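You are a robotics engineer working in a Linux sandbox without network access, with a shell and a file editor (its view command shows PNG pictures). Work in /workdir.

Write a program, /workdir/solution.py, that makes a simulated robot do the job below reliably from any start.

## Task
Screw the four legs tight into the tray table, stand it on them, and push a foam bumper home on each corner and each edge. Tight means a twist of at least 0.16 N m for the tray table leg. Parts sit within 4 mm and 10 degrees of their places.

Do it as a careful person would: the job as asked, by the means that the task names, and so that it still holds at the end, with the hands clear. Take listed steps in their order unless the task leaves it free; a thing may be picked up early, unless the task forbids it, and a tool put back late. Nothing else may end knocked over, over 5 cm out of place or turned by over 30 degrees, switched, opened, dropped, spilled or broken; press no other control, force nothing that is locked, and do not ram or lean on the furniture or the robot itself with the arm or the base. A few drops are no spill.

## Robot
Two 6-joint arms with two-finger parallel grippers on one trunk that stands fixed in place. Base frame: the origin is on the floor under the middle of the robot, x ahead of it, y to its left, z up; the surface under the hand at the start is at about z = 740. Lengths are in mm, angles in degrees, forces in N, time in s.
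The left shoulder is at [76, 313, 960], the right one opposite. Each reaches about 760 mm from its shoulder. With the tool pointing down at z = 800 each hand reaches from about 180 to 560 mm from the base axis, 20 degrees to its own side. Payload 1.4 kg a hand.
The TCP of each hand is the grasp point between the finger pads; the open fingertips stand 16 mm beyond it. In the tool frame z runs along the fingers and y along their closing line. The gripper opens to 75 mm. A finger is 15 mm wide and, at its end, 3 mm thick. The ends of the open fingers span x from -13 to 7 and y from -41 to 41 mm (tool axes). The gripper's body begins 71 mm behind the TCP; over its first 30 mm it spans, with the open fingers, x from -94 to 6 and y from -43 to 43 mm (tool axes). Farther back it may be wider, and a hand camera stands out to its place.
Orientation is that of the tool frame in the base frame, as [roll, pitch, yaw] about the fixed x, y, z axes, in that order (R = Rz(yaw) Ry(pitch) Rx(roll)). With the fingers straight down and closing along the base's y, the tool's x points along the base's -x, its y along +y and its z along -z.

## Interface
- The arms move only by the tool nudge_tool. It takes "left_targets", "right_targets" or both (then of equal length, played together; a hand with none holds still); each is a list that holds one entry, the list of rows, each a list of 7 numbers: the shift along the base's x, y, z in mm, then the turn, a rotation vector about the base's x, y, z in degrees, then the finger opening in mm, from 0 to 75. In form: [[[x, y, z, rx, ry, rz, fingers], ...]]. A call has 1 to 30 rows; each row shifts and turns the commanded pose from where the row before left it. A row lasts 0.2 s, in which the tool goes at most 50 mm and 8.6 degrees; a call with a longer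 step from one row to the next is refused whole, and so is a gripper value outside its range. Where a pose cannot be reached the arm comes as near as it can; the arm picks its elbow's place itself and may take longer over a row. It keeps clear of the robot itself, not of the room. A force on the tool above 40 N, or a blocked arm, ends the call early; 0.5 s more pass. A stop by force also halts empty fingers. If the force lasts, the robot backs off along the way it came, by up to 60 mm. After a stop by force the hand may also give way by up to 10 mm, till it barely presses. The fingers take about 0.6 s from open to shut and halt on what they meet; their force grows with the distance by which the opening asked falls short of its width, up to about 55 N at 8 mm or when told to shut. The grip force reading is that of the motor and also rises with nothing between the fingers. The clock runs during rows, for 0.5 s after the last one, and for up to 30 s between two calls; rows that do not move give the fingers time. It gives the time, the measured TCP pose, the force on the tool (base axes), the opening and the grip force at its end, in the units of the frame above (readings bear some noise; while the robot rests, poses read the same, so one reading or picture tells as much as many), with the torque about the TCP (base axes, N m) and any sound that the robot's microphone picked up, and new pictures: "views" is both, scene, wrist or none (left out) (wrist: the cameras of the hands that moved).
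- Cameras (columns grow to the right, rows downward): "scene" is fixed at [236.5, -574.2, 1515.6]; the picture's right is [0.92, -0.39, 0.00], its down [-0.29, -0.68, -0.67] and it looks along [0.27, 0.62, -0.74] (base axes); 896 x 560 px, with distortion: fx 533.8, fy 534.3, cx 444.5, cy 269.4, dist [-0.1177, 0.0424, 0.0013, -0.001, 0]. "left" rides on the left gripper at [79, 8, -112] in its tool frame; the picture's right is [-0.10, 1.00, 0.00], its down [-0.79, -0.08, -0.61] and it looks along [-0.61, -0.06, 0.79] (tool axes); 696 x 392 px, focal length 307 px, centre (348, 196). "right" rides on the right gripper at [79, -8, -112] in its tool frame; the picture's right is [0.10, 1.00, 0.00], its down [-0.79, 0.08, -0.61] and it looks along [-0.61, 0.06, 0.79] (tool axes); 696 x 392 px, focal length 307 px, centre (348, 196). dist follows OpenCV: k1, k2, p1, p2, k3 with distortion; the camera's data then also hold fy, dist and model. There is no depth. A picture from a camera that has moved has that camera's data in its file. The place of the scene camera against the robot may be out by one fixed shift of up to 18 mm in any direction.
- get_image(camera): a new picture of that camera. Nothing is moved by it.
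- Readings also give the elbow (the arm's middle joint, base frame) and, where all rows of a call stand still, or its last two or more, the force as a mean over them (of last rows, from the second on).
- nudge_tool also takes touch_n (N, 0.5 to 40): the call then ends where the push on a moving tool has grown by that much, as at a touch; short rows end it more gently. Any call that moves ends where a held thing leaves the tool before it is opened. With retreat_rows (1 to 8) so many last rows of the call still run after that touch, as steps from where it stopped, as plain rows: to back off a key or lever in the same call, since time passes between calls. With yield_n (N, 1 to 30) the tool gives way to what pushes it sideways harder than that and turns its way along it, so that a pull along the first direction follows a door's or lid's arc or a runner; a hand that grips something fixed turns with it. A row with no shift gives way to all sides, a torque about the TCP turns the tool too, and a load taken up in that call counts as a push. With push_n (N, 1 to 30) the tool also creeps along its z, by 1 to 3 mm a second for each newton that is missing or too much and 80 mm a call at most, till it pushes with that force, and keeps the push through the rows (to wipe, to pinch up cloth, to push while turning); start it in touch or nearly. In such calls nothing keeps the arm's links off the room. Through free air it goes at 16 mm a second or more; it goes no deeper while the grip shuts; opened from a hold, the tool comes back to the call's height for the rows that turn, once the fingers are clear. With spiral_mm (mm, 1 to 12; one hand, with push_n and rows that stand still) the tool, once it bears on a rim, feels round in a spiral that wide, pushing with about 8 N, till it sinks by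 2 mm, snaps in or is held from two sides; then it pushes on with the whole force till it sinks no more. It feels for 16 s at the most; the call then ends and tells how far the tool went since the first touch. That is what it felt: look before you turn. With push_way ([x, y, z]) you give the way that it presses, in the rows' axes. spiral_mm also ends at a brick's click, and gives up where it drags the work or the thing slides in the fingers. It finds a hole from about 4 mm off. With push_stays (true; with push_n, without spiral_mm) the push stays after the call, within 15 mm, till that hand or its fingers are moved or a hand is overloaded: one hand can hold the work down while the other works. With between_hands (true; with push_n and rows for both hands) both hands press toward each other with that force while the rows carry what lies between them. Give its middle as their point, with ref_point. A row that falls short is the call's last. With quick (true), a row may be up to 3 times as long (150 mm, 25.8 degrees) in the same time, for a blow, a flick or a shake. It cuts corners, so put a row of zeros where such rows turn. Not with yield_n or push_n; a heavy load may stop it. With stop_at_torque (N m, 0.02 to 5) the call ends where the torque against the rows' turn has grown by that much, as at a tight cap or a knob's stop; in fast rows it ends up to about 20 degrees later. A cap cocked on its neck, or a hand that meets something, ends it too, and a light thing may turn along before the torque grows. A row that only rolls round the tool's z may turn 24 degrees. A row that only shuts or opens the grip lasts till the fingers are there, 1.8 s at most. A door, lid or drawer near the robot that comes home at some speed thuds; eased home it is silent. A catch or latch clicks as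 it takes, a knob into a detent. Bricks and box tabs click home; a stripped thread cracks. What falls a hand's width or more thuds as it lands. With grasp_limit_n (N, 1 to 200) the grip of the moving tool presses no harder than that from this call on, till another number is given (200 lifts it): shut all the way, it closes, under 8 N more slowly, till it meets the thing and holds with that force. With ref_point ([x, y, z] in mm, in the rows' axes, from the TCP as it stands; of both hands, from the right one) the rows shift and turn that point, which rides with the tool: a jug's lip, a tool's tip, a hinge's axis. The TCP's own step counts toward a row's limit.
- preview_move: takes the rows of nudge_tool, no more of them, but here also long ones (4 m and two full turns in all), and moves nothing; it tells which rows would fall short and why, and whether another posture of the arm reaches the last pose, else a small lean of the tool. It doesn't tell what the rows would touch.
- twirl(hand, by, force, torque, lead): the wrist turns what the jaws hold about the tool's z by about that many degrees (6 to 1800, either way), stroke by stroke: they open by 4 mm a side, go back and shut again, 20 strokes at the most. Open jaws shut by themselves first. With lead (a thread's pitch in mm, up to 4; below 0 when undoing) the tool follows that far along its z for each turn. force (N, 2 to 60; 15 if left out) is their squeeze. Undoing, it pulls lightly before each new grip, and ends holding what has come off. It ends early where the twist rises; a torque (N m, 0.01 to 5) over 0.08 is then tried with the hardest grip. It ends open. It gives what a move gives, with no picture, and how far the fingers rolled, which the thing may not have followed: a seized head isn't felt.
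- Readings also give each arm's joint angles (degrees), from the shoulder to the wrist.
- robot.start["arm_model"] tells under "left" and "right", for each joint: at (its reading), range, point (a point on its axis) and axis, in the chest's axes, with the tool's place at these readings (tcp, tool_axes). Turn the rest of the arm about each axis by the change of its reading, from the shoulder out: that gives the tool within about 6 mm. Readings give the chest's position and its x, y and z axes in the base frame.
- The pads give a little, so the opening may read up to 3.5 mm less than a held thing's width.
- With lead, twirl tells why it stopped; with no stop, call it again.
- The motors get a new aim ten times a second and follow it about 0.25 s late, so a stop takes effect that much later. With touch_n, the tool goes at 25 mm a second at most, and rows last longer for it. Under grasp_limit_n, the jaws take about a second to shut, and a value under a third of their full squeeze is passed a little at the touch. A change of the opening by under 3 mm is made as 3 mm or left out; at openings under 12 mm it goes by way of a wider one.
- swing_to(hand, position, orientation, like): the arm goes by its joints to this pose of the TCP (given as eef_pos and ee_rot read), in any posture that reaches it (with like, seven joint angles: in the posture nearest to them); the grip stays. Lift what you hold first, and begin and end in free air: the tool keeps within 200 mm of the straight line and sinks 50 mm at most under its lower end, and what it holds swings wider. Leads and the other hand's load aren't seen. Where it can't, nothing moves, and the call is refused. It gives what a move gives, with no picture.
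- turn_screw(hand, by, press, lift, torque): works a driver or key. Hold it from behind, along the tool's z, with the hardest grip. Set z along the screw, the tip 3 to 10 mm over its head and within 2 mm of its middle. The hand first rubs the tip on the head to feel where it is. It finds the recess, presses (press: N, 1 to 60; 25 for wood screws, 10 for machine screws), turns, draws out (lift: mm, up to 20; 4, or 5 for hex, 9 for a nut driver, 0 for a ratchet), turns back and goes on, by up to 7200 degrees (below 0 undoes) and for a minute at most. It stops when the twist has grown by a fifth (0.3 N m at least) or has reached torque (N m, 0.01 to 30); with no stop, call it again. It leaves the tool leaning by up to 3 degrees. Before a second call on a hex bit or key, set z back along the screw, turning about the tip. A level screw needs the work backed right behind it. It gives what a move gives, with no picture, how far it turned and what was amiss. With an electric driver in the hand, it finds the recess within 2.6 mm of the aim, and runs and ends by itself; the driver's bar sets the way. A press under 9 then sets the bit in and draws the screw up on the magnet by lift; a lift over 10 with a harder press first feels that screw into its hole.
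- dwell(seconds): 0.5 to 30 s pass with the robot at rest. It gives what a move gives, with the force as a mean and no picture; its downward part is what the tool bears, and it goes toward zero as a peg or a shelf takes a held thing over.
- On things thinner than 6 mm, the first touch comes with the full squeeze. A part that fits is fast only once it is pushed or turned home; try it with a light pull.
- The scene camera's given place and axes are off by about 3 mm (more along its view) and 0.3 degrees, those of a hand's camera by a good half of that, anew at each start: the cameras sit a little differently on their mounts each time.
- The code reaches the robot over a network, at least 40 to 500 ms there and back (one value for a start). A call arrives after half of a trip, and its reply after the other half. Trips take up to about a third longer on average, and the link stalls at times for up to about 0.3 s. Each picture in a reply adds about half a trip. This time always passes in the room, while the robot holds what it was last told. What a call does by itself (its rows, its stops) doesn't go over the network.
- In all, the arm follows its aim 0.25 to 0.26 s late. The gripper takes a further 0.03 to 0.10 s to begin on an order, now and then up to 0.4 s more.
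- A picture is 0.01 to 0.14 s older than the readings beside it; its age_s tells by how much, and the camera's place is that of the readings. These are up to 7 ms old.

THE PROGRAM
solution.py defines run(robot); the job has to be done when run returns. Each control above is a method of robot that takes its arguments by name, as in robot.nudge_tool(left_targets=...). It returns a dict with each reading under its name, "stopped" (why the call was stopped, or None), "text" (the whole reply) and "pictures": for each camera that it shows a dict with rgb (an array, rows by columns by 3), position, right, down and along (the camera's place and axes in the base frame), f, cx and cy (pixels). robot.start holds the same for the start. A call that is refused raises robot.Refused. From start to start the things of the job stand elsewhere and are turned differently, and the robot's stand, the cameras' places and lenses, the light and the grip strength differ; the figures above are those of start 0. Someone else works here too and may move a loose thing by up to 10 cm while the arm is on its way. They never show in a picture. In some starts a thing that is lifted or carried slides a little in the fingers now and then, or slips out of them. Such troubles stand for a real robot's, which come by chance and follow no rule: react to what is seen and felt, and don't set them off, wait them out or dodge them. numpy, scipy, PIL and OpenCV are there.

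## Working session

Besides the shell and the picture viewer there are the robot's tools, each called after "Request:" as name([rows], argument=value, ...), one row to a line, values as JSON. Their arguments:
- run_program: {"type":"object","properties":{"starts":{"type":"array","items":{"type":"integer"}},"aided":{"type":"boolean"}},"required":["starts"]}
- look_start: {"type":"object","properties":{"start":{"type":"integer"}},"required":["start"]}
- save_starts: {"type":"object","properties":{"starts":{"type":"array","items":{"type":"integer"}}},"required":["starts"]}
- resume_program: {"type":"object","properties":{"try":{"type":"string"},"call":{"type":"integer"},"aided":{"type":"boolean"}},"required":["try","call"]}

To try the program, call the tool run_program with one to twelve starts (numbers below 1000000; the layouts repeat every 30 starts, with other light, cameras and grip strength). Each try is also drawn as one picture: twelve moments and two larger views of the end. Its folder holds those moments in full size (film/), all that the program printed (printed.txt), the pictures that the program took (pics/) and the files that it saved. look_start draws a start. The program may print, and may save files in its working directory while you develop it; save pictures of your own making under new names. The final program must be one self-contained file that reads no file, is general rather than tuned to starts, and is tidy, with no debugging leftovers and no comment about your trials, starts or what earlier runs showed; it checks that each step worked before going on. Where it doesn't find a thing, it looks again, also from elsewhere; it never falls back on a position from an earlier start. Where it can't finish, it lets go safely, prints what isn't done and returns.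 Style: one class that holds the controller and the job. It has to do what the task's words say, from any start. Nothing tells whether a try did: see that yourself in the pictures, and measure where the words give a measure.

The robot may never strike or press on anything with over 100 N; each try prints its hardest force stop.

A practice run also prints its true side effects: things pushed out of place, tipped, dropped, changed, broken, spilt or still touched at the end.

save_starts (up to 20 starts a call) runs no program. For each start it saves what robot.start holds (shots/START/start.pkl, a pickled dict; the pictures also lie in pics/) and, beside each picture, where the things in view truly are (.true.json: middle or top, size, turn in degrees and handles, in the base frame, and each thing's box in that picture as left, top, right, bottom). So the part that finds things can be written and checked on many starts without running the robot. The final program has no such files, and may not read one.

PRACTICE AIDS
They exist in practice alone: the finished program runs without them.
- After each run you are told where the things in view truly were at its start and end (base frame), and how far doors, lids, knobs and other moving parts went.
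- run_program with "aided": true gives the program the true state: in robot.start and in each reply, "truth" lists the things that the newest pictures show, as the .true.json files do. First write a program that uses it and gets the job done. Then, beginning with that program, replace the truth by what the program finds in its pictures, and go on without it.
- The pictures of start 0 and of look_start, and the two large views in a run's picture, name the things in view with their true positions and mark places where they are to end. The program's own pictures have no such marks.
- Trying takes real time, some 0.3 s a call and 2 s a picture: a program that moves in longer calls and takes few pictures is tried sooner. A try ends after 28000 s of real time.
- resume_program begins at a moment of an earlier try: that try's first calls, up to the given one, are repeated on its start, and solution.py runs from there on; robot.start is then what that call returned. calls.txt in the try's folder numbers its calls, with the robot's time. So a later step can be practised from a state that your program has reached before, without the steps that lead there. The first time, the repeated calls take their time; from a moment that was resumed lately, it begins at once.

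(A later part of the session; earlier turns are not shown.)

```bash
cd /workdir; cat src/i_bumpers.py src/j_job.py
```

```text
    # ----------------------------------------------------------------------------------- bumpers

    def upright(self, name):
        """The half turn, if one is needed, that gives a bumper's frame an upward z axis."""
        return np.eye(4) if self.place(name)[2, 2] > 0 else FLIPPED[self.things[name].kind]

    def seat_frame(self, kind, index):
        return self.place("tray") @ SEATS[kind][index]

    def free_seats(self, kind):
        taken = [thing.seat for thing in self.things.values() if thing.kind == kind]
        return [index for index in range(len(SEATS[kind])) if index not in taken]

    def wrist_load(self, hand, poses, forces):
        """The readings at these poses, and the commands that exert these forces there."""
        joints = self.joints_for(hand, poses)
        frames = chain(hand, joints)
        return joints, joints + torques(frames, frames[..., 6, :3, 3], forces) / STIFFNESS

    def seat_costs(self, hand, kind, index, ignore):
        """For each grasp on a bumper, how awkward it is to bring it onto the rim at this place."""
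        entries = ENTRIES[kind]
        ways = self.seat_frame(kind, index) @ entries.poses[:, [0, 1, -2, -1]] @ entries.grasp[:, None]
        ways = np.concatenate([ways, ways[:, -1:] @ WITHDRAWING[1]], 1)
        return self.feasible(hand, ways, entries.cost, 34, ignore, 0.3, 200)

    def pick_costs(self, hand, name, costs=0):
        """Adds to the cost of each grasp that of picking the bumper up with it."""
        grasps = self.place(name) @ self.upright(name) @ ENTRIES[self.things[name].kind].grasp
        return self.feasible(hand, grasps[:, None] @ WITHDRAWING, costs, FOAM_OPENING, [name], 1.5, 200)

    def plan_hold(self, hand, name, way, push, watched):
        """Where the other hand best presses on the table against a push at the end of a way, or None."""
        other, table, count = OTHER[hand], self.place("tray"), 7000
        spots = carry(table, self.random.uniform((-120, -75, -6), (120, 75, -6), (count, 3)))
        yaw, lean, side, roll = self.random.uniform((-10, -30, -35, -110), (10, 50, 35, 110), (count, 4)).T
        poses = (shift(*spots.T) @ pointing_down(heading(spots - BASE[other]) + yaw, lean, side)
                 @ spin(2, roll) @ shift(-2, 0, -16))
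        if self.arms[other].held:
            poses[0], spots[0] = self.place(other), carry(self.place(other), np.array([[2, 0, 16]]))[0]
        force, borne = -HOLD_DOWN * Z - COUNTER * push * [1, 1, 0], TABLE_WEIGHT + HOLD_DOWN - push[2]
        spots, pushed = spots - table[:3, 3], way[-1, :3, 3] - table[:3, 3]
        centre = (HOLD_DOWN * spots - push[2] * pushed + (1 - COUNTER) * push * (TABLE_HEIGHT - BOARD_TOP)) / borne
        room = (STUDS[0, :2] - np.abs(centre @ table[:3, :2])).min(1)
        turning = (np.cross(pushed - centre, push) + np.cross(spots - centre, force))[:, 2]
        joints, commands = self.wrist_load(other, poses, force)
        costs = ((turning / borne / 20) ** 2 + 20 / np.maximum(room, 1)
                 + (length((commands - joints)[:, 3:]) / 10) ** 2)
        costs -= 3 * self.in_sight(other, poses @ self.arms[other].lens, watched, 0).mean(1)
        costs[(room < 5) | (slack(commands) < 0) | (poses[:, 2, 2] > -0.7)] = np.inf
        costs[0] -= 2.5 * bool(self.arms[other].held)
        own, pushing = self.wrist_load(hand, way, push)
        taken = self.spheres_at(hand, own, 34)[:, SPARSE].reshape(-1, 4)
        for part in np.array_split(np.flatnonzero(np.isfinite(costs)), 10):
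            crowded = between(placed_spheres(poses[part], BODY_SPHERES[::2]), taken) < ARM_GAP + 4
            costs[part[crowded]] = np.inf
        costs[gap_to_self(other, commands) < 0] = np.inf
        costs = self.feasible(other, poses[:, None] @ WITHDRAWING, costs, 0, ["tray", name], enough=300)
        best = np.argsort(costs)[:min(300, np.isfinite(costs).sum())]
        if not len(best):
            return None
        gaps = between(self.spheres_at(other, joints[best], 0)[:, SPARSE], taken)
        for bearing, share, first in ((0.4, 0, 0), (0.4, 0.35, 0), (0.8, 0.7, -1), (1.1, 1.2, -1)):
            gaps = np.minimum(gaps, between(
                arm_spheres(chain(other, (joints + bearing * (commands - joints))[best]), 0)[:, SPARSE],
                arm_spheres(chain(hand, (own + share * (pushing - own))[first:]), 34)[:, SPARSE].reshape(-1, 4)))
        costs = np.where(gaps > ARM_GAP, costs[best] + 100 / np.maximum(gaps, 1), np.inf)
        return inverse(table) @ poses[best[np.argmin(costs)]] if np.isfinite(costs.min()) else None

    def plan_fitting(self, names, index, as_they_lie=True):
        """The bumper, hand, entry and hold on the table with which this place is best filled, or None.

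        An entry that leaves no room for the push or the hold makes those that are like it less attractive.
        """
        kind, options = self.things[names[0]].kind, []
        entries = ENTRIES[kind]
        for hand in HANDS:
            at_seat = self.seat_costs(hand, kind, index, names)
            options += [(name, hand, self.pick_costs(hand, name, at_seat) if as_they_lie else at_seat)
                        for name in names if at_seat.min() < np.inf]
        for _ in range(14 * bool(options)):
            name, hand, costs = min(options, key=lambda option: option[2].min())
            i = np.argmin(costs)
            if not np.isfinite(costs[i]):
                break
            entry = SimpleNamespace(**{key: values[i] for key, values in vars(entries).items()})
            way = self.seat_frame(kind, index) @ entry.poses[[0, 1, -1]] @ entry.grasp
            push = self.plan_push(name, index, entry.poses[-1], push_lines(kind, entry.poses[-1])[-1], [hand], way)
            if push:
                return SimpleNamespace(name=name, index=index, hand=hand, entry=entry, hold=push.hold, costs=costs)
            unlikeness = length(difference(entries.poses[:, -1] @ entries.grasp, entry.poses[-1] @ entry.grasp))
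            for costs in (option[2] for option in options if option[1] == hand):
                costs += np.where(unlikeness < 1, np.inf, 2 * np.exp(-(unlikeness / 30) ** 2))
        return None

    def plan_push(self, name, index, lying, line, hands=HANDS, earlier=np.zeros((0, 4, 4))):
        """The hand, its pose on a bumper that lies like this from its place, and the hold; or None."""
        kind, options = self.things[name].kind, []
        seat, (touches, overhangs, costs) = self.seat_frame(kind, index), TOUCHES[kind]
        touches, slants = line.face @ touches, np.tan(np.maximum(overhangs - 12, 0) * RAD)
        pushes = min(line.most, PUSHES[1]) * ((seat @ line.goal)[:3, :3] @ line.inward - np.outer(slants, Z))
        ways = seat @ np.array([lying @ shift(*up * Z - 8 * line.inward) for up in (35, 0)] + [line.goal]) @ touches[:, None]
        for hand in hands:
            joints, commands = self.wrist_load(hand, ways[:, -1], pushes)
            totals = costs + (length(commands - joints) / 25) ** 2 + np.maximum(-slack(commands), 0) / 2
            totals[(slack(commands) < -8) | (gap_to_self(hand, commands) < 0)] = np.inf
            totals = self.feasible(hand, ways, totals, PUSH_OPENING[kind], [name]) + 2 * bool(self.arms[hand].held)
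            options += [(totals[i], hand, i) for i in np.argsort(totals)[:4] if np.isfinite(totals[i])]
        samples = SHAPES[kind].samples[::20, 0]
        on_rim = samples[np.argsort(-carry(lying, samples) @ INWARD[kind] - 0.3 * length(samples))[:12]]
        for cost, hand, i in sorted(options):
            hold = self.plan_hold(hand, name, np.concatenate([earlier, ways[i]]), pushes[i], carry(seat @ lying, on_rim))
            if hold is not None:
                return SimpleNamespace(hand=hand, touch=touches[i], slant=slants[i], hold=hold, cost=cost, line=line)
        return None

    def places_on_top(self, name):
        """Poses in which a bumper could lie upright on the standing table."""
        table, kind = self.place("tray") @ spin(0, 180), SHAPES[self.things[name].kind]
        x, y, yaw = self.random.uniform((-130, -80, 0), (130, 80, 360), (3000, 3)).T
        poses = shift(x, y, TRAY_HALF[2] + FOAM_HALF) @ spin(2, yaw)
        spheres = placed_spheres(poses, kind.spheres)
        poses = table @ poses[(np.abs(spheres[..., :2]) < TRAY_HALF[:2] - FOAM_LIP - 22).all((1, 2))][:300]
        others = [other for other in BUMPERS if other != name and self.things[other].seat is None]
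        return poses if not len(poses) else poses[self.gap_from(others, placed_spheres(poses, kind.spheres)) > 25]

    def plan_passing(self, name, index):
        """How to lay a bumper on the table top so that it can be taken to this place from there, or None."""
        kind, poses, upright = self.things[name].kind, self.places_on_top(name), self.upright(name)
        fitting = len(poses) and self.plan_fitting([name], index, as_they_lie=False)
        if not fitting:
            return None
        best = np.argsort(fitting.costs)[:min(12, np.isfinite(fitting.costs).sum())]
        picks = (poses[:, None] @ ENTRIES[kind].grasp[best]).reshape(-1, 1, 4, 4) @ WITHDRAWING
        totals = self.rate(fitting.hand, picks)[1].reshape(len(poses), -1) + fitting.costs[best]
        wishes = np.sort(totals)[:, :3].mean(1) + np.minimum(totals[:, 0] - fitting.costs.min(), 2)
        fine, (grasps, costs) = np.isfinite(wishes), leaning_grasps(kind)
        return self.plan_move(name, HANDS, upright @ grasps, costs, FOAM_OPENING, poses[fine] @ upright,
                              2 * wishes[fine])

    def hold_table(self, hand, pose):
        """Presses the shut fingers on the table top."""
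        arm = self.arms[hand]
        if arm.held and length(difference(self.place("tray") @ pose, self.place(hand))) > 4:
            self.release(hand, 0)
        poses = self.place("tray") @ pose @ shift(0, 0, np.array([-40, -25, -12, -4, 0, 0]))
        if not arm.held:
            arm.opening = 0.0
            self.travel(hand, self.joints_for(hand, poses[0]), 0, ARM_GAP + 10)
            self.exert({hand: (poses[1:], np.outer([0, 0, 0, 0, -STEADYING], Z))}, 0.5, may_stop=True,
                       least=np.array([1, 1, 1, 1, 2]))
            arm.held = "tray"
            self.loosen("tray", (1, 1, 0, 0, 0, 0.4))
        else:
            self.keep_pressing(hand)
        if abs(tip_height(self.place(hand), 0) - self.place("tray")[2, 3] - TRAY_HALF[2]) > 9:
            raise RuntimeError(f"the {hand} hand didn't come down on the table")

    def keep_pressing(self, hand):
        """A stop takes the strain out of both arms, so the hand on the table may have to press anew."""
        if not self.arms[hand].load.any():
            self.exert({hand: (self.place(hand)[None], -STEADYING * Z)}, 0.5, may_stop=True)

    def lying(self, name, index):
        """A bumper's upright pose in the frame of one of its places."""
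        return inverse(self.seat_frame(self.things[name].kind, index)) @ self.place(name) @ self.upright(name)

    def watch_bumper(self, hand, index):
        """Looks at the bumper in the hand from both hands; tells how it lies from its place."""
        name, (own, other) = self.arms[hand].held, self.pictures(hand, OTHER[hand])
        if self.arms[hand].width < 3:
            raise RuntimeError(f"the {name} slipped out of the fingers")
        self.loosen(name, (1, 0.5, 1, 1, 1.5, 1), self.place(hand))
        self.loosen("tray", (1.5, 1.5, 0, 0, 0, 0.6))
        self.absorb(own)
        before, found = self.snapshot(), self.absorb(other).get(name)
        if not self.is_known("tray"):
            raise RuntimeError("the table has slid away")
        if found and found.pixels > 100 and found.worst < 0.6:
            self.restore(before)
            self.try_heights(name, [other, own])
        L("   off", difference(self.lying(name, index), np.eye(4)), self.true_lying(name, index), self.arms[hand].width)
        return self.lying(name, index)

    def try_heights(self, name, views):
        """A hand's own camera judges the height of what it holds badly; one that suits the views far better is taken."""
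        before, results = self.snapshot(), []
        rising = (adjoint(shift(*-self.place(name)[:3, 3])) @ (self.twist(name) - self.twist("tray")))[2]
        for up in (0, -5, -10, 5):
            self.restore(before)
            self.correct(up * self.cov @ rising / (rising @ self.cov @ rising))
            merit = sum(self.merit(self.absorb(view), [name] + self.table_parts()) for view in views)
            results.append((merit - 250 * bool(up), self.snapshot()))
        L("   heights", [round(r[0]) for r in results])
        self.restore(max(results, key=lambda result: result[0])[1])

    def fit_bumper(self, plan):
        """Picks a bumper up and brings it to its place, while the other hand steadies the table."""
        hand, upright = plan.hand, self.upright(plan.name)
        self.pick_up(hand, plan.name, upright @ plan.entry.grasp, FOAM_OPENING, FOAM_WIDTH, 12)
        start = self.seat_frame(self.things[plan.name].kind, plan.index) @ plan.entry.poses[0] @ upright
        self.travel(hand, self.joints_for(hand, self.holding(hand, start)))
        self.hold_table(OTHER[hand], plan.hold)
        self.watch_bumper(hand, plan.index)
        self.work_onto_rim(plan)

    def work_onto_rim(self, plan):
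        """Works the slot of the bumper in the hand onto the rim, far enough for it to stay there."""
        name, index, hand, entry = plan.name, plan.index, plan.hand, plan.entry
        kind, upright, inward = self.things[name].kind, self.upright(name), unit(entry.forces[3] * [1, 1, 0])
        correction = np.zeros(3)

        def way():
            return self.holding(hand, self.seat_frame(kind, index) @ shift(*correction) @ entry.poses @ upright)

        def hover():
            """Close to the rim, foam that the fingers have squashed springs back and can be gripped hard."""
            toward = self.seat_frame(kind, index)[:3, :3] @ INWARD[kind] - 0.4 * Z
            for share in (1, 1.4, 1.8):
                dip = share * (self.arms[hand].width < 26) * (3 if name in CORNERS else 11)
                self.glide(hand, shift(*np.outer(toward, [0, dip, dip, 0])) @ way()[1], 0.35, least=2.5)
                if self.arms[hand].width > 26:
                    self.grip(hand, 0, grasp_limit_n=45)
                    return self.watch_bumper(hand, index)
                self.watch_bumper(hand, index)

        def enter(first, effort):
            """Goes through the entry from this step on; tells how far out and how high the lip then is."""
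            self.keep_pressing(OTHER[hand])
            seat, tools = self.seat_frame(kind, index), way()[first:]
            forces = effort * entry.forces[first:] @ seat[:3, :3].T
            levers = carry(seat @ entry.poses[first:], entry.lip[None])[:, 0] - tools[:, :3, 3]
            self.exert({hand: (tools, forces, np.cross(levers, forces) / 1000)}, 0.25, 2, least=4)
            self.show("entered", hand)
            self.worked = name, self.spheres_of([name])
            wanted, found = carry(np.array([entry.poses[-1], self.watch_bumper(hand, index)]), entry.lip[None])[:, 0]
            L("   miss", found - wanted)
            return (wanted - found) @ inward, found[2] - wanted[2]

        for depth in (5, 7, 9, 9):
            hover()
            self.mark("entry")
            short, high = enter(1, 1)
            if 5 < short < 14 and abs(high) < 9:
                short, high = enter(5, 1.6)
            if -8 < short < (depth if name in EDGES else 10) and abs(high) < 9:
                self.lay_on_rim(name, index, self.lying(name, index))
                self.relax(hand)
                return self.release(hand, 36)
            if high < -1:
                correction += 3.5 * inward + 1.5 * Z if short > 0 else 5 * Z
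            else:
                correction -= 2 * Z + inward * (high > 6)
            self.glide(hand, shift(*-22 * self.seat_frame(kind, index)[:3, :3] @ inward) @ self.place(hand))
        self.things[name].is_clear = name in CORNERS
        raise RuntimeError(f"the {name} didn't go onto the rim")

    def lay_on_rim(self, name, index, lying):
        """Takes a bumper to lie level on the rim, shifted and turned like this from its place."""
        self.seat(name, index, SEATS[self.things[name].kind][index] @ shift(*lying[:2, 3], 0)
                  @ spin(2, heading(lying[:3, 0])) @ self.upright(name), (3, 3, 0.3, 0.7, 0.7, 3 if name in CORNERS else 1.5))

    def watch_rim(self, hand, name, guesses):
        """Looks at a bumper on the rim, trying several guesses of how it lies; tells whether one held."""
        index, view, before, results = self.things[name].seat, self.pictures(hand)[0], self.snapshot(), []

        def attempt(lying):
            self.restore(before)
            self.lay_on_rim(name, index, lying)
            support = self.absorb(view)
            results.append((self.is_seen(name, support), self.merit(support, self.table_parts()), self.snapshot()))
            return name in support and support[name].share > 0.88 and support[name].worst > 0.7

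        def best():
            is_seen, _, state = max(results, key=lambda result: result[:2])
            self.restore(state)
            return is_seen

        any(attempt(lying) for lying in guesses)
        if best() and name in EDGES:
            for lying in shift(np.array([-8, 8]), 0, 0) @ self.lying(name, index):
                attempt(lying)
        best()
        L("   rim", [(int(r[0]), round(r[1])) for r in results], difference(self.lying(name, index), np.eye(4)), self.true_lying(name, index))
        return best()

    def push_home(self, name):
        """Brings one hand behind a bumper that is on the rim and the other onto the table, and pushes."""
        kind, index, upright = self.things[name].kind, self.things[name].seat, self.upright(name)
        lying = self.lying(name, index)
        self.pushes[name] += 1
        lines = push_lines(kind, lying, self.pushes[name] % 2 == 0)
        plans = (self.plan_push(name, index, start, line) for start in (lying, np.eye(4)) for line in lines)
        plan = next(filter(None, plans), None)
        if plan is None:
            raise RuntimeError(f"the {name} can't be pushed from anywhere")
        hand, other = plan.hand, OTHER[plan.hand]

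        def behind(back, up=0):
            return self.place(name) @ upright @ shift(*up * Z - back * plan.line.inward) @ plan.touch

        if self.arms[hand].held:
            self.release(hand, 0)
        self.hold_table(other, plan.hold)
        self.arms[hand].opening = PUSH_OPENING[kind]
        self.travel(hand, self.joints_for(hand, behind(8, 35)), hold=2)
        if not self.watch_rim(hand, name, [self.lying(name, index) @ spin(2, turn) for turn in (0, -6, 6)]):
            self.find_on_rim(hand, name)
            self.travel(hand, self.joints_for(hand, behind(8, 35)))
        self.glide(hand, behind(8))
        self.settle(hand, behind(8), (4, 4, 2.5, 3, 3, 3), 1)
        lying, snaps = self.lying(name, index), self.heard["snap"]
        felt = self.push(name, plan, [behind(2), behind(0)])
        if self.heard["snap"] > snaps:
            self.seat(name, index, SEATS[kind][index] @ shift(*INWARD[kind]) @ upright, np.full(6, 0.25))
            self.done.add(name)
            if name in self.doubted:
                self.done.update(near for near in self.doubted if self.things[near].seat is not None)
                self.doubted = []
            self.look(hand)
            for like in BUMPERS:
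                if self.things[like].kind == kind:
                    self.firmness[like] = min(self.firmness[name], 2)
        else:
            guesses = sorted([*bumper_stops(kind), lying, plan.line.goal],
                             key=lambda stop: length((stop[:3, 3] - felt) * (INWARD[kind] > 0)))
            if not self.watch_rim(hand, name, guesses):
                self.find_on_rim(hand, name)
            self.firmness[name] += self.is_home(name)
            if self.firmness[name] > len(PUSHES):
                self.done.add(name)
        if name in self.done:
            self.release(other, 0)

    def push(self, name, plan, approach):
        """Pushes on a bumper while the other hand bears against it; tells where the fingers felt it to end up.

        The bumper is first slid along lightly, since a force that meets nothing swings the fingers up.
        The force then grows, at first with a lift that frees an edge bumper if it binds.
        """
        kind, index, hand, line = self.things[name].kind, self.things[name].seat, plan.hand, plan.line
        seat, other = self.seat_frame(kind, index), OTHER[hand]
        sliding = push_lines(kind, self.lying(name, index))[0].sliding if name in CORNERS else line.sliding
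        shares, lifts, rows = np.transpose([(0, 0, 1), (0.05, 0, 1), (0.13, 0, 5), (0.18, 0, 1), (0.45, 0.2, 3),
                                            (1, -0.1, 4), (1, -0.1, 2), (0, 0, 5), (0, 0, 1)])
        first = 4 if name in EDGES else 5
        ways = np.array([sliding] * first + [line.goal[:3, :3] @ line.inward] * (9 - first)) @ seat[:3, :3].T
        force = min(PUSHES[min(self.firmness[name], len(PUSHES) - 1)], line.most)
        pushes = force * shares[:, None] * (ways + np.outer(np.minimum(lifts, name in EDGES) - plan.slant, Z))
        bearing = -COUNTER * pushes * [1, 1, 0] - np.outer(STEADYING + shares * (HOLD_DOWN - STEADYING), Z)
        self.worked = name, self.spheres_of([name])
        self.exert({hand: (np.array(approach + [seat @ line.goal @ plan.touch] * 7), pushes),
                    other: (np.array([self.place(other)] * 9), bearing)}, 0.7, at_once=True, may_stop=True, least=rows)
        self.show(f"pushed {pushes[[2, 5]].ravel()}", hand)
        felt = (inverse(seat) @ self.place(hand) @ inverse(plan.touch))[:3, 3]
        self.loosen("tray", (3, 3, 0, 0, 0, 1.2))
        self.draw_back(hand, shift(*25 * Z - 10 * ways[-1]) @ self.place(hand), 2)
        return felt

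    def heed_pops(self):
        """A pop means that a bumper beside the last one has come loose: they are pushed till one of them snaps."""
        if self.heard.pop("pop", 0) and self.worked:
            last, spheres = self.worked
            gaps = {name: between(spheres, self.spheres_of([name])) for name in BUMPERS if name in self.done - {last}}
            self.doubted = [name for name in sorted(gaps, key=gaps.get) if gaps[name] < 40]
            self.done.difference_update(self.doubted)

    def find_on_rim(self, hand, name):
        """Takes a better look at a bumper that should be on the rim of a table that may have slid."""
        kind, index = self.things[name].kind, self.things[name].seat
        lying = self.lying(name, index)
        for away in (200, 280):
            self.loosen("tray", (5, 5, 0, 0, 0, 2))
            self.look_at(carry(self.place(name), SHAPES[kind].probes[:14]), [name, "tray"], [hand], away=away,
                         facing=Z, unlike=self.camera(hand)[:3, 3])
            if not self.is_known("tray"):
                raise RuntimeError("the table has slid away")
            if self.watch_rim(hand, name, [lying, *bumper_stops(kind)]):
                return
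        self.put(name, self.place(name), np.ones(6))
        self.things[name].lost = True
        raise RuntimeError(f"the {name} has come off the rim")

    def is_home(self, name):
        """Whether both ends of each of a bumper's slots lie down on the rim."""
        kind, lying = self.things[name].kind, self.lying(name, self.things[name].seat)
        ends = block((-1, 1), [0], [0]) * SHAPES[kind].solids[0].half[0]
        return ((carry(lying, ends) - ends)[:, INWARD[kind] > 0]).min() > -2.2

    def next_bumper_step(self):
        """Fits the next bumper, corners first and far places first, or lays it where it can be taken from."""
        for name in self.doubted + BUMPERS:
            if self.things[name].seat is not None and name not in self.done:
                return self.push_home(name)
        for kind in SEATS:
            names = [name for name in BUMPERS if self.things[name].kind == kind]
            loose = [name for name in names if self.things[name].seat is None and self.is_known(name)]
            places = sorted(self.free_seats(kind), key=lambda index: -self.seat_frame(kind, index)[0, 3]) if loose else []
            for index in places:
                plan = self.plan_fitting(loose, index)
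                if plan:
                    return self.fit_bumper(plan)
            plan = places and self.plan_sliding()
            if plan:
                return self.slide_table(plan)
            for index in places:
                for name in loose:
                    plan = self.plan_passing(name, index)
                    if plan:
                        self.pick_up(plan.hand, name, plan.grasp, FOAM_OPENING, FOAM_WIDTH, 10)
                        return self.set_down(plan.hand, plan.target, FOAM_OPENING)
        for name in BUMPERS:
            self.things[name].lost |= self.things[name].seat is None
        raise RuntimeError("no bumper can be brought to its place")

    # ------------------------------------------------------------------------------------ the job

    def next_step(self):
        """Does the next thing that the state of the table calls for."""
        if self.things["board"].lost:
            return self.find_board()
        self.things["tray"].lost |= bool(np.abs(self.tilt() - [0, ON_EDGE, 180]).min() > 6)
        if self.is_shaken and self.is_known("tray"):
            self.is_shaken = False
            self.confirm("tray")
        for name in PARTS:
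            if self.things[name].lost and (name == "tray" or self.searches[name] < 3):
                self.searches[name] += 1
                self.find(name)
                self.searches[name] = 0
                return None
        for name in EDGES:
            if self.is_known(name) and not self.things[name].is_clear:
                return self.check_slot(name)
        if not self.done.issuperset(LEGS):
            return self.next_leg_step()
        if self.tilt() < 50:
            plan = self.plan_tipping()
            return self.tip_onto_edge(plan) if plan else self.shift_tray()
        if self.tilt() < 150:
            plan = self.plan_standing()
            if plan is None:
                raise RuntimeError("the table can't be taken onto its feet")
            return self.tip_onto_feet(plan)
        return self.next_bumper_step()

    def let_go(self):
        """After a mishap, puts back what the hands carry and draws them away."""
        if self.things["tray"].parent:
            try:
                self.carry_table(shift(0, 0, [-self.lowest("tray")[1]]), [0])
            finally:
                self.attach("tray", None)
                self.loosen("tray", (10, 10, 5, 8, 8, 5))
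        for hand in sorted(HANDS, key=lambda hand: bool(self.riders(hand))):
            arm, carried = self.arms[hand], self.riders(hand)
            self.take_over(hand)
            if carried and arm.width > 3:
                self.glide(hand, shift(0, 0, 15) @ self.place(hand), may_stop=True)
                self.put_back(hand)
            elif carried:
                self.lose(carried[0])
                arm.held = None
            elif arm.held or self.way_clearance(hand, arm.joints) < 15:
                if arm.held and arm.width > 3:
                    self.grip(hand, min(arm.width + 20, 75))
                arm.held = None
                self.back_off(hand)

    def put_back(self, hand):
        """Puts what the hand carries where it was taken from, or failing that lets it go."""
        name = self.arms[hand].held
        try:
            self.set_down(hand, self.things[name].origin, FOAM_OPENING)
        except RuntimeError:
            self.lose(name)
            self.release(hand, LEG_OPENING)

    def left_to_do(self):
        missing = [f"the {name} isn't screwed tight" for name in LEGS if name not in self.done]
        missing += ["the table doesn't stand on its legs"] * int("tray" not in self.things or self.tilt() < 170)
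        return missing + [f"the {name} isn't pushed home" for name in BUMPERS if name not in self.done]

    def attempt(self, action):
        """Runs an action and tells whether it went without a mishap."""
        try:
            action()
            return True
        except (RuntimeError, self.robot.Refused) as mishap:
            print(f"{action.__name__}: {mishap}")
            return False

    def run(self):
        """Works step by step till all is done, or till too many steps have brought nothing."""
        patience = PATIENCE if self.attempt(self.survey) else 0
        while patience > 0 and self.left_to_do():
            before = len(self.left_to_do())
            patience -= 1
            if not self.attempt(self.next_step):
                patience -= 2
                self.attempt(self.let_go) or self.attempt(self.let_go)
                self.is_shaken = True
            self.heed_pops()
            if len(self.left_to_do()) < min(before, self.least_left):
                patience, self.least_left = PATIENCE, len(self.left_to_do())
        if "tray" in self.things:
            self.attempt(self.let_go)
            self.attempt(self.withdraw)
        print("Not done: " + "; ".join(self.left_to_do()) if self.left_to_do() else "The table is assembled.")

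    def withdraw(self):
        for hand in HANDS:
            self.park(hand)
```

Request:
look_start(start=87)

```text
time: 0.0
left_eef_pos: [239.0, 486.2, 959.3]
left_ee_rot: [-179.9, -1.3, -179.3]
left_ft_force: [0.5, 0.4, 0.8]
left_ft_torque: [-0.05, -0.01, 0.02]
left_grip_width: 75.2
left_finger_force: 0.2
left_joint angles: [-39.6, 5.3, 0.0, 104.0, 71.8, 90.7, -38.8]
left_elbow: [93.7, 328.0, 1223.0]
right_eef_pos: [312.3, -112.0, 984.3]
right_ee_rot: [179.2, -0.2, -179.1]
right_ft_force: [0.4, -0.5, 0.2]
right_ft_torque: [-0.03, -0.01, 0.03]
right_grip_width: 75.2
right_finger_force: 0.1
right_joint angles: [32.1, 17.2, 0.0, 83.8, 78.7, 89.2, 31.2]
right_elbow: [143.0, -248.0, 1212.0]
chest position: [-0.3, 0.0, 959.8]
chest axes: [[1.0, 0.0, 0.0], [0.0, 1.0, 0.0], [0.0, 0.0, 1.0]]
pictures: runs/070_start87/pics/000_scene.png, runs/070_start87/pics/000_right.png, runs/070_start87/pics/000_left.png
```

```bash
cd /workdir; awk '{n=substr($1,2)+0; if ($1 ~ /^\[/ && n>=425 && n<=470) print}' runs/069_start126/log.txt | sed -e 's/array//g; s/  */ /g' | cut -c1-200
```

```text
[428 1379] look left innov 0.2 0.07 lo1:419/0.98/0.98 lo1(([0.3, 0.1, 4.6]), -91.0, 86)
[428 1379] look right innov 0.7 0.21 lo1:264/0.25/0.24 co3:286/0.59/0.42 co4:207/0.40/0.32 lo1(([ 1.2, -1.5, 2.9]), -91.0, 86)
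[428 1379] look right innov 0.7 0.21 lo1:264/0.25/0.24 co3:286/0.59/0.42 co4:207/0.40/0.32 lo1(([ 1.2, -1.5, 2.9]), -91.0, 86)
[428 1379] look left innov 0.1 0.02 lo1:428/0.98/0.97 lo1(([ 1.3, -1.9, 3. ]), -91.0, 86)
[428 1379] look right innov 0.9 0.19 lo1:273/0.41/0.24 co3:273/0.61/0.42 co4:230/0.37/0.05 lo1(([ 0.6, -3.9, 0.3]), -91.0, 86)
[428 1379] look left innov 0.2 0.05 lo1:435/0.97/0.88 lo1(([ 0.8, -4.6, 0.6]), -91.0, 86)
[428 1379] look right innov 0.9 0.18 lo1:246/0.21/0.17 co3:269/0.61/0.44 co4:229/0.37/0.05 lo1(([ 0. , -11.5, -4.5]), -91.0, 86)
[428 1379] look left innov 0.2 0.09 lo1:449/0.88/0.59 lo1(([ -0.3, -11.7, -4.5]), -91.0, 86)
[428 1379] look right innov 1.5 0.65 lo1:183/0.00/0.03 co3:285/0.58/0.39 co4:207/0.54/0.47 lo1(([1.3, 6.5, 9.2]), -91.0, 86)
[428 1379] look left innov 0.1 0.04 lo1:399/1.00/1.00 lo1(([1.2, 6.5, 8.8]), -91.0, 86)
[428 1379] heights [1408, 1221, 997, 1120]
[428 1379] off [ 2.8 -37.2 47.7 -11.4 1.7 -0.6] ('true', ([ 0.6, -38. , 44. ]), 0, 86, [368.0, 122.0], -91.0) 21.3
[430 1387] grip left 0 -> 28.3 42.0
[431 1388] look left innov 0.1 0.03 lo1:434/1.00/1.00 lo1(([ 1.1, -1.7, 3.7]), -90.0, 87)
[431 1388] look right innov 0.3 0.14 lo1:156/0.30/0.20 co3:269/0.59/0.42 lo1(([ 0.6, -2.3, 2.6]), -90.0, 87)
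[431 1388] look right innov 0.3 0.14 lo1:156/0.30/0.20 co3:269/0.59/0.42 lo1(([ 0.6, -2.3, 2.6]), -90.0, 87)
[431 1388] look left innov 0.1 0.05 lo1:431/1.00/1.00 lo1(([ 0.7, -2.7, 2.7]), -90.0, 87)
[431 1388] look right innov 0.4 0.2 lo1:167/0.46/0.43 co3:269/0.58/0.41 lo1(([-0.2, -2.8, -1.8]), -90.0, 87)
[431 1388] look left innov 0.1 0.04 lo1:448/0.88/0.48 lo1(([ 0. , -2.7, -1.5]), -90.0, 87)
[431 1388] look right innov 0.4 0.17 lo1:159/0.45/0.39 co3:273/0.58/0.41 lo1(([-1.9, -3.5, -5.3]), -90.0, 87)
[431 1388] look left innov 0.1 0.01 lo1:457/0.86/0.46 lo1(([-1.9, -3.5, -5.3]), -90.0, 87)
[431 1388] look right innov 0.3 0.04 lo1:120/0.00/0.05 co3:272/0.58/0.41 lo1(([ 1.9, -1.1, 8.9]), -90.0, 87)
[431 1388] look left innov 0.0 0.03 lo1:422/0.98/0.98 lo1(([ 1.8, -1.3, 8.6]), -90.0, 87)
[431 1388] heights [1686, 1294, 1279, 1359]
[431 1388] off [ 0.8 -34.8 9.2 -9.6 -0.9 0.5] ('true', ([ -3.4, -34.1, 6. ]), 1, 87, [368.0, 122.0], -91.0) 28.3
[431 1388] MARK entry
[433 1402] entered left p [219.4 142.7 889.5] q [-45.6 -8.9 132. 44.9 9. 33.5] lag [ 0.2 0.6 -2.9 -11.3 3.9 0.9] F [-5.2, 7.0, 2.6] [0.22, 0.02, -0.06] w 28.3
[434 1404] look left innov 1.6 0.41 lo1:387/0.99/0.98 lo1(([-0. , -1.6, 4.7]), -77.0, 97)
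[434 1404] look right innov 0.7 0.18 lo1:122/0.64/0.57 co3:287/0.63/0.48 lo1(([ 0.9, -2.1, 4.9]), -77.0, 97)
[434 1404] look right innov 0.7 0.18 lo1:122/0.64/0.57 co3:287/0.63/0.48 lo1(([ 0.9, -2.1, 4.9]), -77.0, 97)
[434 1404] look left innov 0.1 0.03 lo1:384/1.00/1.00 lo1(([ 0.9, -2. , 5. ]), -77.0, 97)
[434 1404] look right innov 0.6 0.14 lo1:131/0.23/0.26 co3:280/0.65/0.50 lo1(([ 0.7, -6.7, -0.3]), -77.0, 97)
[434 1404] look left innov 0.1 0.02 lo1:400/0.86/0.69 lo1(([ 0.9, -6.6, 0.5]), -77.0, 97)
[434 1404] look right innov 0.6 0.08 lo1:150/0.32/0.36 co3:280/0.65/0.50 lo1(([ 0.2, -11.2, -5.4]), -77.0, 97)
[434 1404] look left innov 0.1 0.03 lo1:388/0.82/0.63 lo1(([ 0.1, -10.5, -5. ]), -77.0, 97)
[434 1404] look right innov 0.7 0.2 lo1:66/0.09/0.17 co3:279/0.65/0.48 lo1(([0.8, 2.2, 9.7]), -77.0, 97)
[434 1404] look left innov 0.1 0.05 lo1:384/1.00/1.00 lo1(([0.7, 2. , 9.5]), -77.0, 97)
[434 1404] heights [1776, 1313, 1246, 1411]
[434 1404] off [ -4.7 -38.3 -0.1 -0.8 -0.3 13.7] ('true', ([ -7.4, -39.1, -5. ]), 14, 97, [368.0, 122.0], -91.0) 28.3
[434 1404] miss [ -8.9 -10.1 0.1]
[436 1415] entered left p [219.7 139.3 888.9] q [-47. -7. 130.5 45.7 7.9 32. ] lag [ -0.2 0.9 -4.1 -16. 4.8 1. ] F [-7.0, 12.0, 2.5] [0.05, -0.02, -0.12] w 28.1
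[437 1416] look left innov 0.9 0.22 lo1:372/0.97/0.97 lo1(([ 2.8, -2.3, 7. ]), -77.0, 98)
[437 1416] look right innov 0.1 0.02 lo1:111/0.57/0.55 co3:286/0.63/0.48 lo1(([ 3.1, -3.4, 6.3]), -77.0, 98)
[437 1416] look right innov 0.1 0.02 lo1:111/0.57/0.55 co3:286/0.63/0.48 lo1(([ 3.1, -3.4, 6.3]), -77.0, 98)
[437 1416] look left innov 0.0 0.01 lo1:376/0.99/0.99 lo1(([ 3.1, -3.5, 6.3]), -77.0, 98)
[437 1416] look right innov 0.2 0.02 lo1:113/0.37/0.41 co3:286/0.66/0.48 lo1(([ 2.1, -2.6, 2.5]), -77.0, 98)
[437 1416] look left innov 0.0 0.01 lo1:392/0.91/0.90 lo1(([ 2.3, -2.7, 3.7]), -77.0, 98)
[437 1416] look right innov 0.1 0.03 lo1:139/0.19/0.24 co3:286/0.66/0.48 lo1(([ 1. , -2.6, -2.6]), -77.0, 98)
[437 1416] look left innov 0.1 0.01 lo1:398/0.85/0.69 lo1(([ 1.1, -2.9, -2. ]), -77.0, 98)
[437 1416] look right innov 0.1 0.03 lo1:78/0.12/0.19 co3:279/0.62/0.47 lo1(([ 4.1, -2.3, 12.6]), -77.0, 98)
[437 1416] look left innov 0.0 0.01 lo1:354/1.00/1.00 lo1(([ 4.1, -2.4, 12.1]), -77.0, 98)
[437 1416] heights [1825, 1489, 1376, 1452]
[437 1416] off [ -2. -38.3 0.2 -0.1 -0.4 13.7] ('true', ([ -5.4, -40. , -6. ]), 14, 98, [368.0, 122.0], -91.0) 28.1
[437 1416] miss [ -6.2 -10.1 0.8]
[440 1428] grip left 0 -> 28.1 39.9
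[441 1429] look left innov 0.2 0.1 lo1:436/0.98/0.97 lo1(([ 3.3, -3.5, 7.9]), -90.0, 87)
[441 1429] look right innov 0.2 0.05 lo1:87/0.00/0.07 co3:279/0.65/0.49 lo1(([ 3. , -3.3, 8. ]), -90.0, 87)
[441 1429] off [ -3. -39.4 6.6 -11.6 0.9 0.9] ('true', ([ -6.3, -41.1, -2. ]), 1, 87, [368.0, 122.0], -91.0) 28.1
[441 1429] MARK entry
[443 1442] entered left p [219.9 142.5 881.6] q [-47.2 -4.3 130. 46.2 6.7 32.2] lag [ 0. 0.6 -3.5 -10.1 3.8 0.7] F [-4.4, 8.2, 0.1] [-0.02, -0.03, 0.0] w 27.7
[444 1443] look left innov 1.2 0.34 lo1:361/0.97/0.96 lo1(([ 2.7, -2. , 9.4]), -78.0, 102)
[444 1443] look right innov 0.2 0.03 lo1:80/0.42/0.47 co3:280/0.65/0.48 lo1(([ 2.6, -2.4, 7.7]), -78.0, 102)
[444 1443] off [ -5.4 -37.7 -5.5 0.9 0. 11.6] ('true', ([ -7.5, -39.1, -13. ]), 13, 102, [368.0, 122.0], -91.0) 27.7
[444 1443] miss [ -8. -13.4 -5.1]
[446 1454] entered left p [216.2 138. 883. ] q [-47.4 -1.6 127.3 48.6 7.8 29.9] lag [ 0.1 0.5 -4.3 -15.6 4.1 0.7] F [-8.0, 11.9, 0.8] [-0.13, -0.05, -0.13] w 27.7
[447 1455] look left innov 0.6 0.14 lo1:364/0.94/0.91 lo1(([ 2.8, -3.3, 8.9]), -76.0, 100)
[447 1455] look right innov 0.2 0.05 lo1:73/0.15/0.23 co3:279/0.65/0.48 lo1(([ 3.1, -3.4, 8.1]), -76.0, 100)
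[447 1455] off [ -2.4 -40.9 -4.1 -0.4 1.1 13.3] ('true', ([ -4.3, -43. , -12. ]), 15, 100, [368.0, 122.0], -91.0) 27.7
[447 1455] miss [ -6.2 -13.5 -6.4]
[450 1466] grip left 0 -> 27.6 37.0
[451 1467] look left innov 0.3 0.09 lo1:381/0.92/0.88 lo1(([ 3.6, -3.7, 10.6]), -87.0, 90)
[451 1467] look right innov 0.0 0.02 lo1:91/0.00/0.06 co3:279/0.65/0.48 lo1(([ 3.4, -3.5, 10.5]), -87.0, 90)
[451 1467] off [ -2.8 -32.7 9.2 -11.6 0.3 1. ] ('true', ([ -5.2, -35.1, -2. ]), 4, 90, [368.0, 122.0], -91.0) 27.6
[451 1467] MARK entry
[453 1480] entered left p [216.7 140.6 883.7] q [-46.9 0.4 125.5 51. 7.9 30.8] lag [ 0.2 0.8 -3.2 -11.3 2.5 0.3] F [-5.5, 9.7, 1.4] [-0.17, -0.1, -0.16] w 27.4
[454 1481] look left innov 1.4 0.35 lo1:367/0.95/0.95 lo1(([ 3.8, -3.5, 13.2]), -76.0, 100)
[454 1481] look right innov 0.2 0.04 lo1:91/0.20/0.25 co3:275/0.72/0.57 lo1(([ 3.7, -2.6, 13. ]), -76.0, 100)
[454 1481] off [ -5.1 -39.5 0.8 -1.2 -0.6 13.5] ('true', ([ -6.3, -42. , -12. ]), 15, 100, [368.0, 122.0], -91.0) 27.4
[454 1481] miss [ -9.2 -11.5 1.3]
[456 1491] entered left p [216.6 136.8 882.2] q [-47.9 3.2 123.3 52.6 7. 29.7] lag [ 0.3 0.8 -4.4 -15.8 4. 0.8] F [-7.7, 13.2, 2.0] [-0.19, -0.16, -0.11] w 27.4
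[457 1492] look left innov 0.4 0.1 lo1:349/0.91/0.90 lo1(([ 3.4, -4.2, 14.3]), -75.0, 101)
[457 1492] look right innov 0.2 0.04 lo1:77/0.16/0.22 co3:275/0.72/0.58 lo1(([ 3.6, -3.7, 13.6]), -75.0, 101)
[457 1492] off [ -3.2 -39.4 -0.6 -1.1 0.1 13.2] ('true', ([ -8. , -41.9, -14. ]), 15, 101, [368.0, 121.0], -90.0) 27.2
[457 1492] miss [ -7. -12.1 -1.4]
[460 1502] grip left 0 -> 27.2 34.6
[461 1504] look left innov 0.1 0.02 lo1:349/0.97/0.96 lo1(([ 6.3, -2.7, 14.9]), -87.0, 91)
[461 1504] look right innov 0.1 0.02 lo1:88/0.00/0.07 lo1(([ 5.7, -2.6, 14.9]), -87.0, 91)
[461 1504] off [ -2.9 -31.3 10.6 -11.8 -0.8 1. ] ('true', ([ -5.8, -36. , -5. ]), 3, 91, [368.0, 122.0], -90.0) 27.2
[461 1504] MARK entry
[463 1516] entered left p [216.9 137. 884.9] q [-48.3 5.7 120.5 55.7 6.3 29.7] lag [ 0.5 1.5 -3.3 -11.3 1.6 0.2] F [-7.0, 8.9, 3.0] [-0.37, -0.13, -0.19] w 27.0
[464 1517] look left innov 0.1 0.03 lo1:342/0.97/0.97 lo1(([ 4.6, -2.7, 18.2]), -75.0, 101)
[464 1517] look right innov 0.4 0.07 lo1:73/0.05/0.13 co3:275/0.64/0.51 lo1(([ 5.4, -2.7, 19.2]), -75.0, 101)
[464 1517] off [ -3.4 -37.5 7.1 -1.6 -1.9 13.8] ('true', ([ -6. , -41.9, -12. ]), 15, 101, [368.0, 122.0], -90.0) 27.0
[464 1517] miss [-8. -8.8 9.8]
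[465 1521] FAILED fit_bumper the long bumper 1 didn't go onto the rim
[465 1521] MISHAP the long bumper 1 didn't go onto the rim ['next_step', 'next_bumper_step', 'fit_bumper', 'work_onto_rim']
[465 1521] MARK let_go 
[469 1528] MARK set_down left
```

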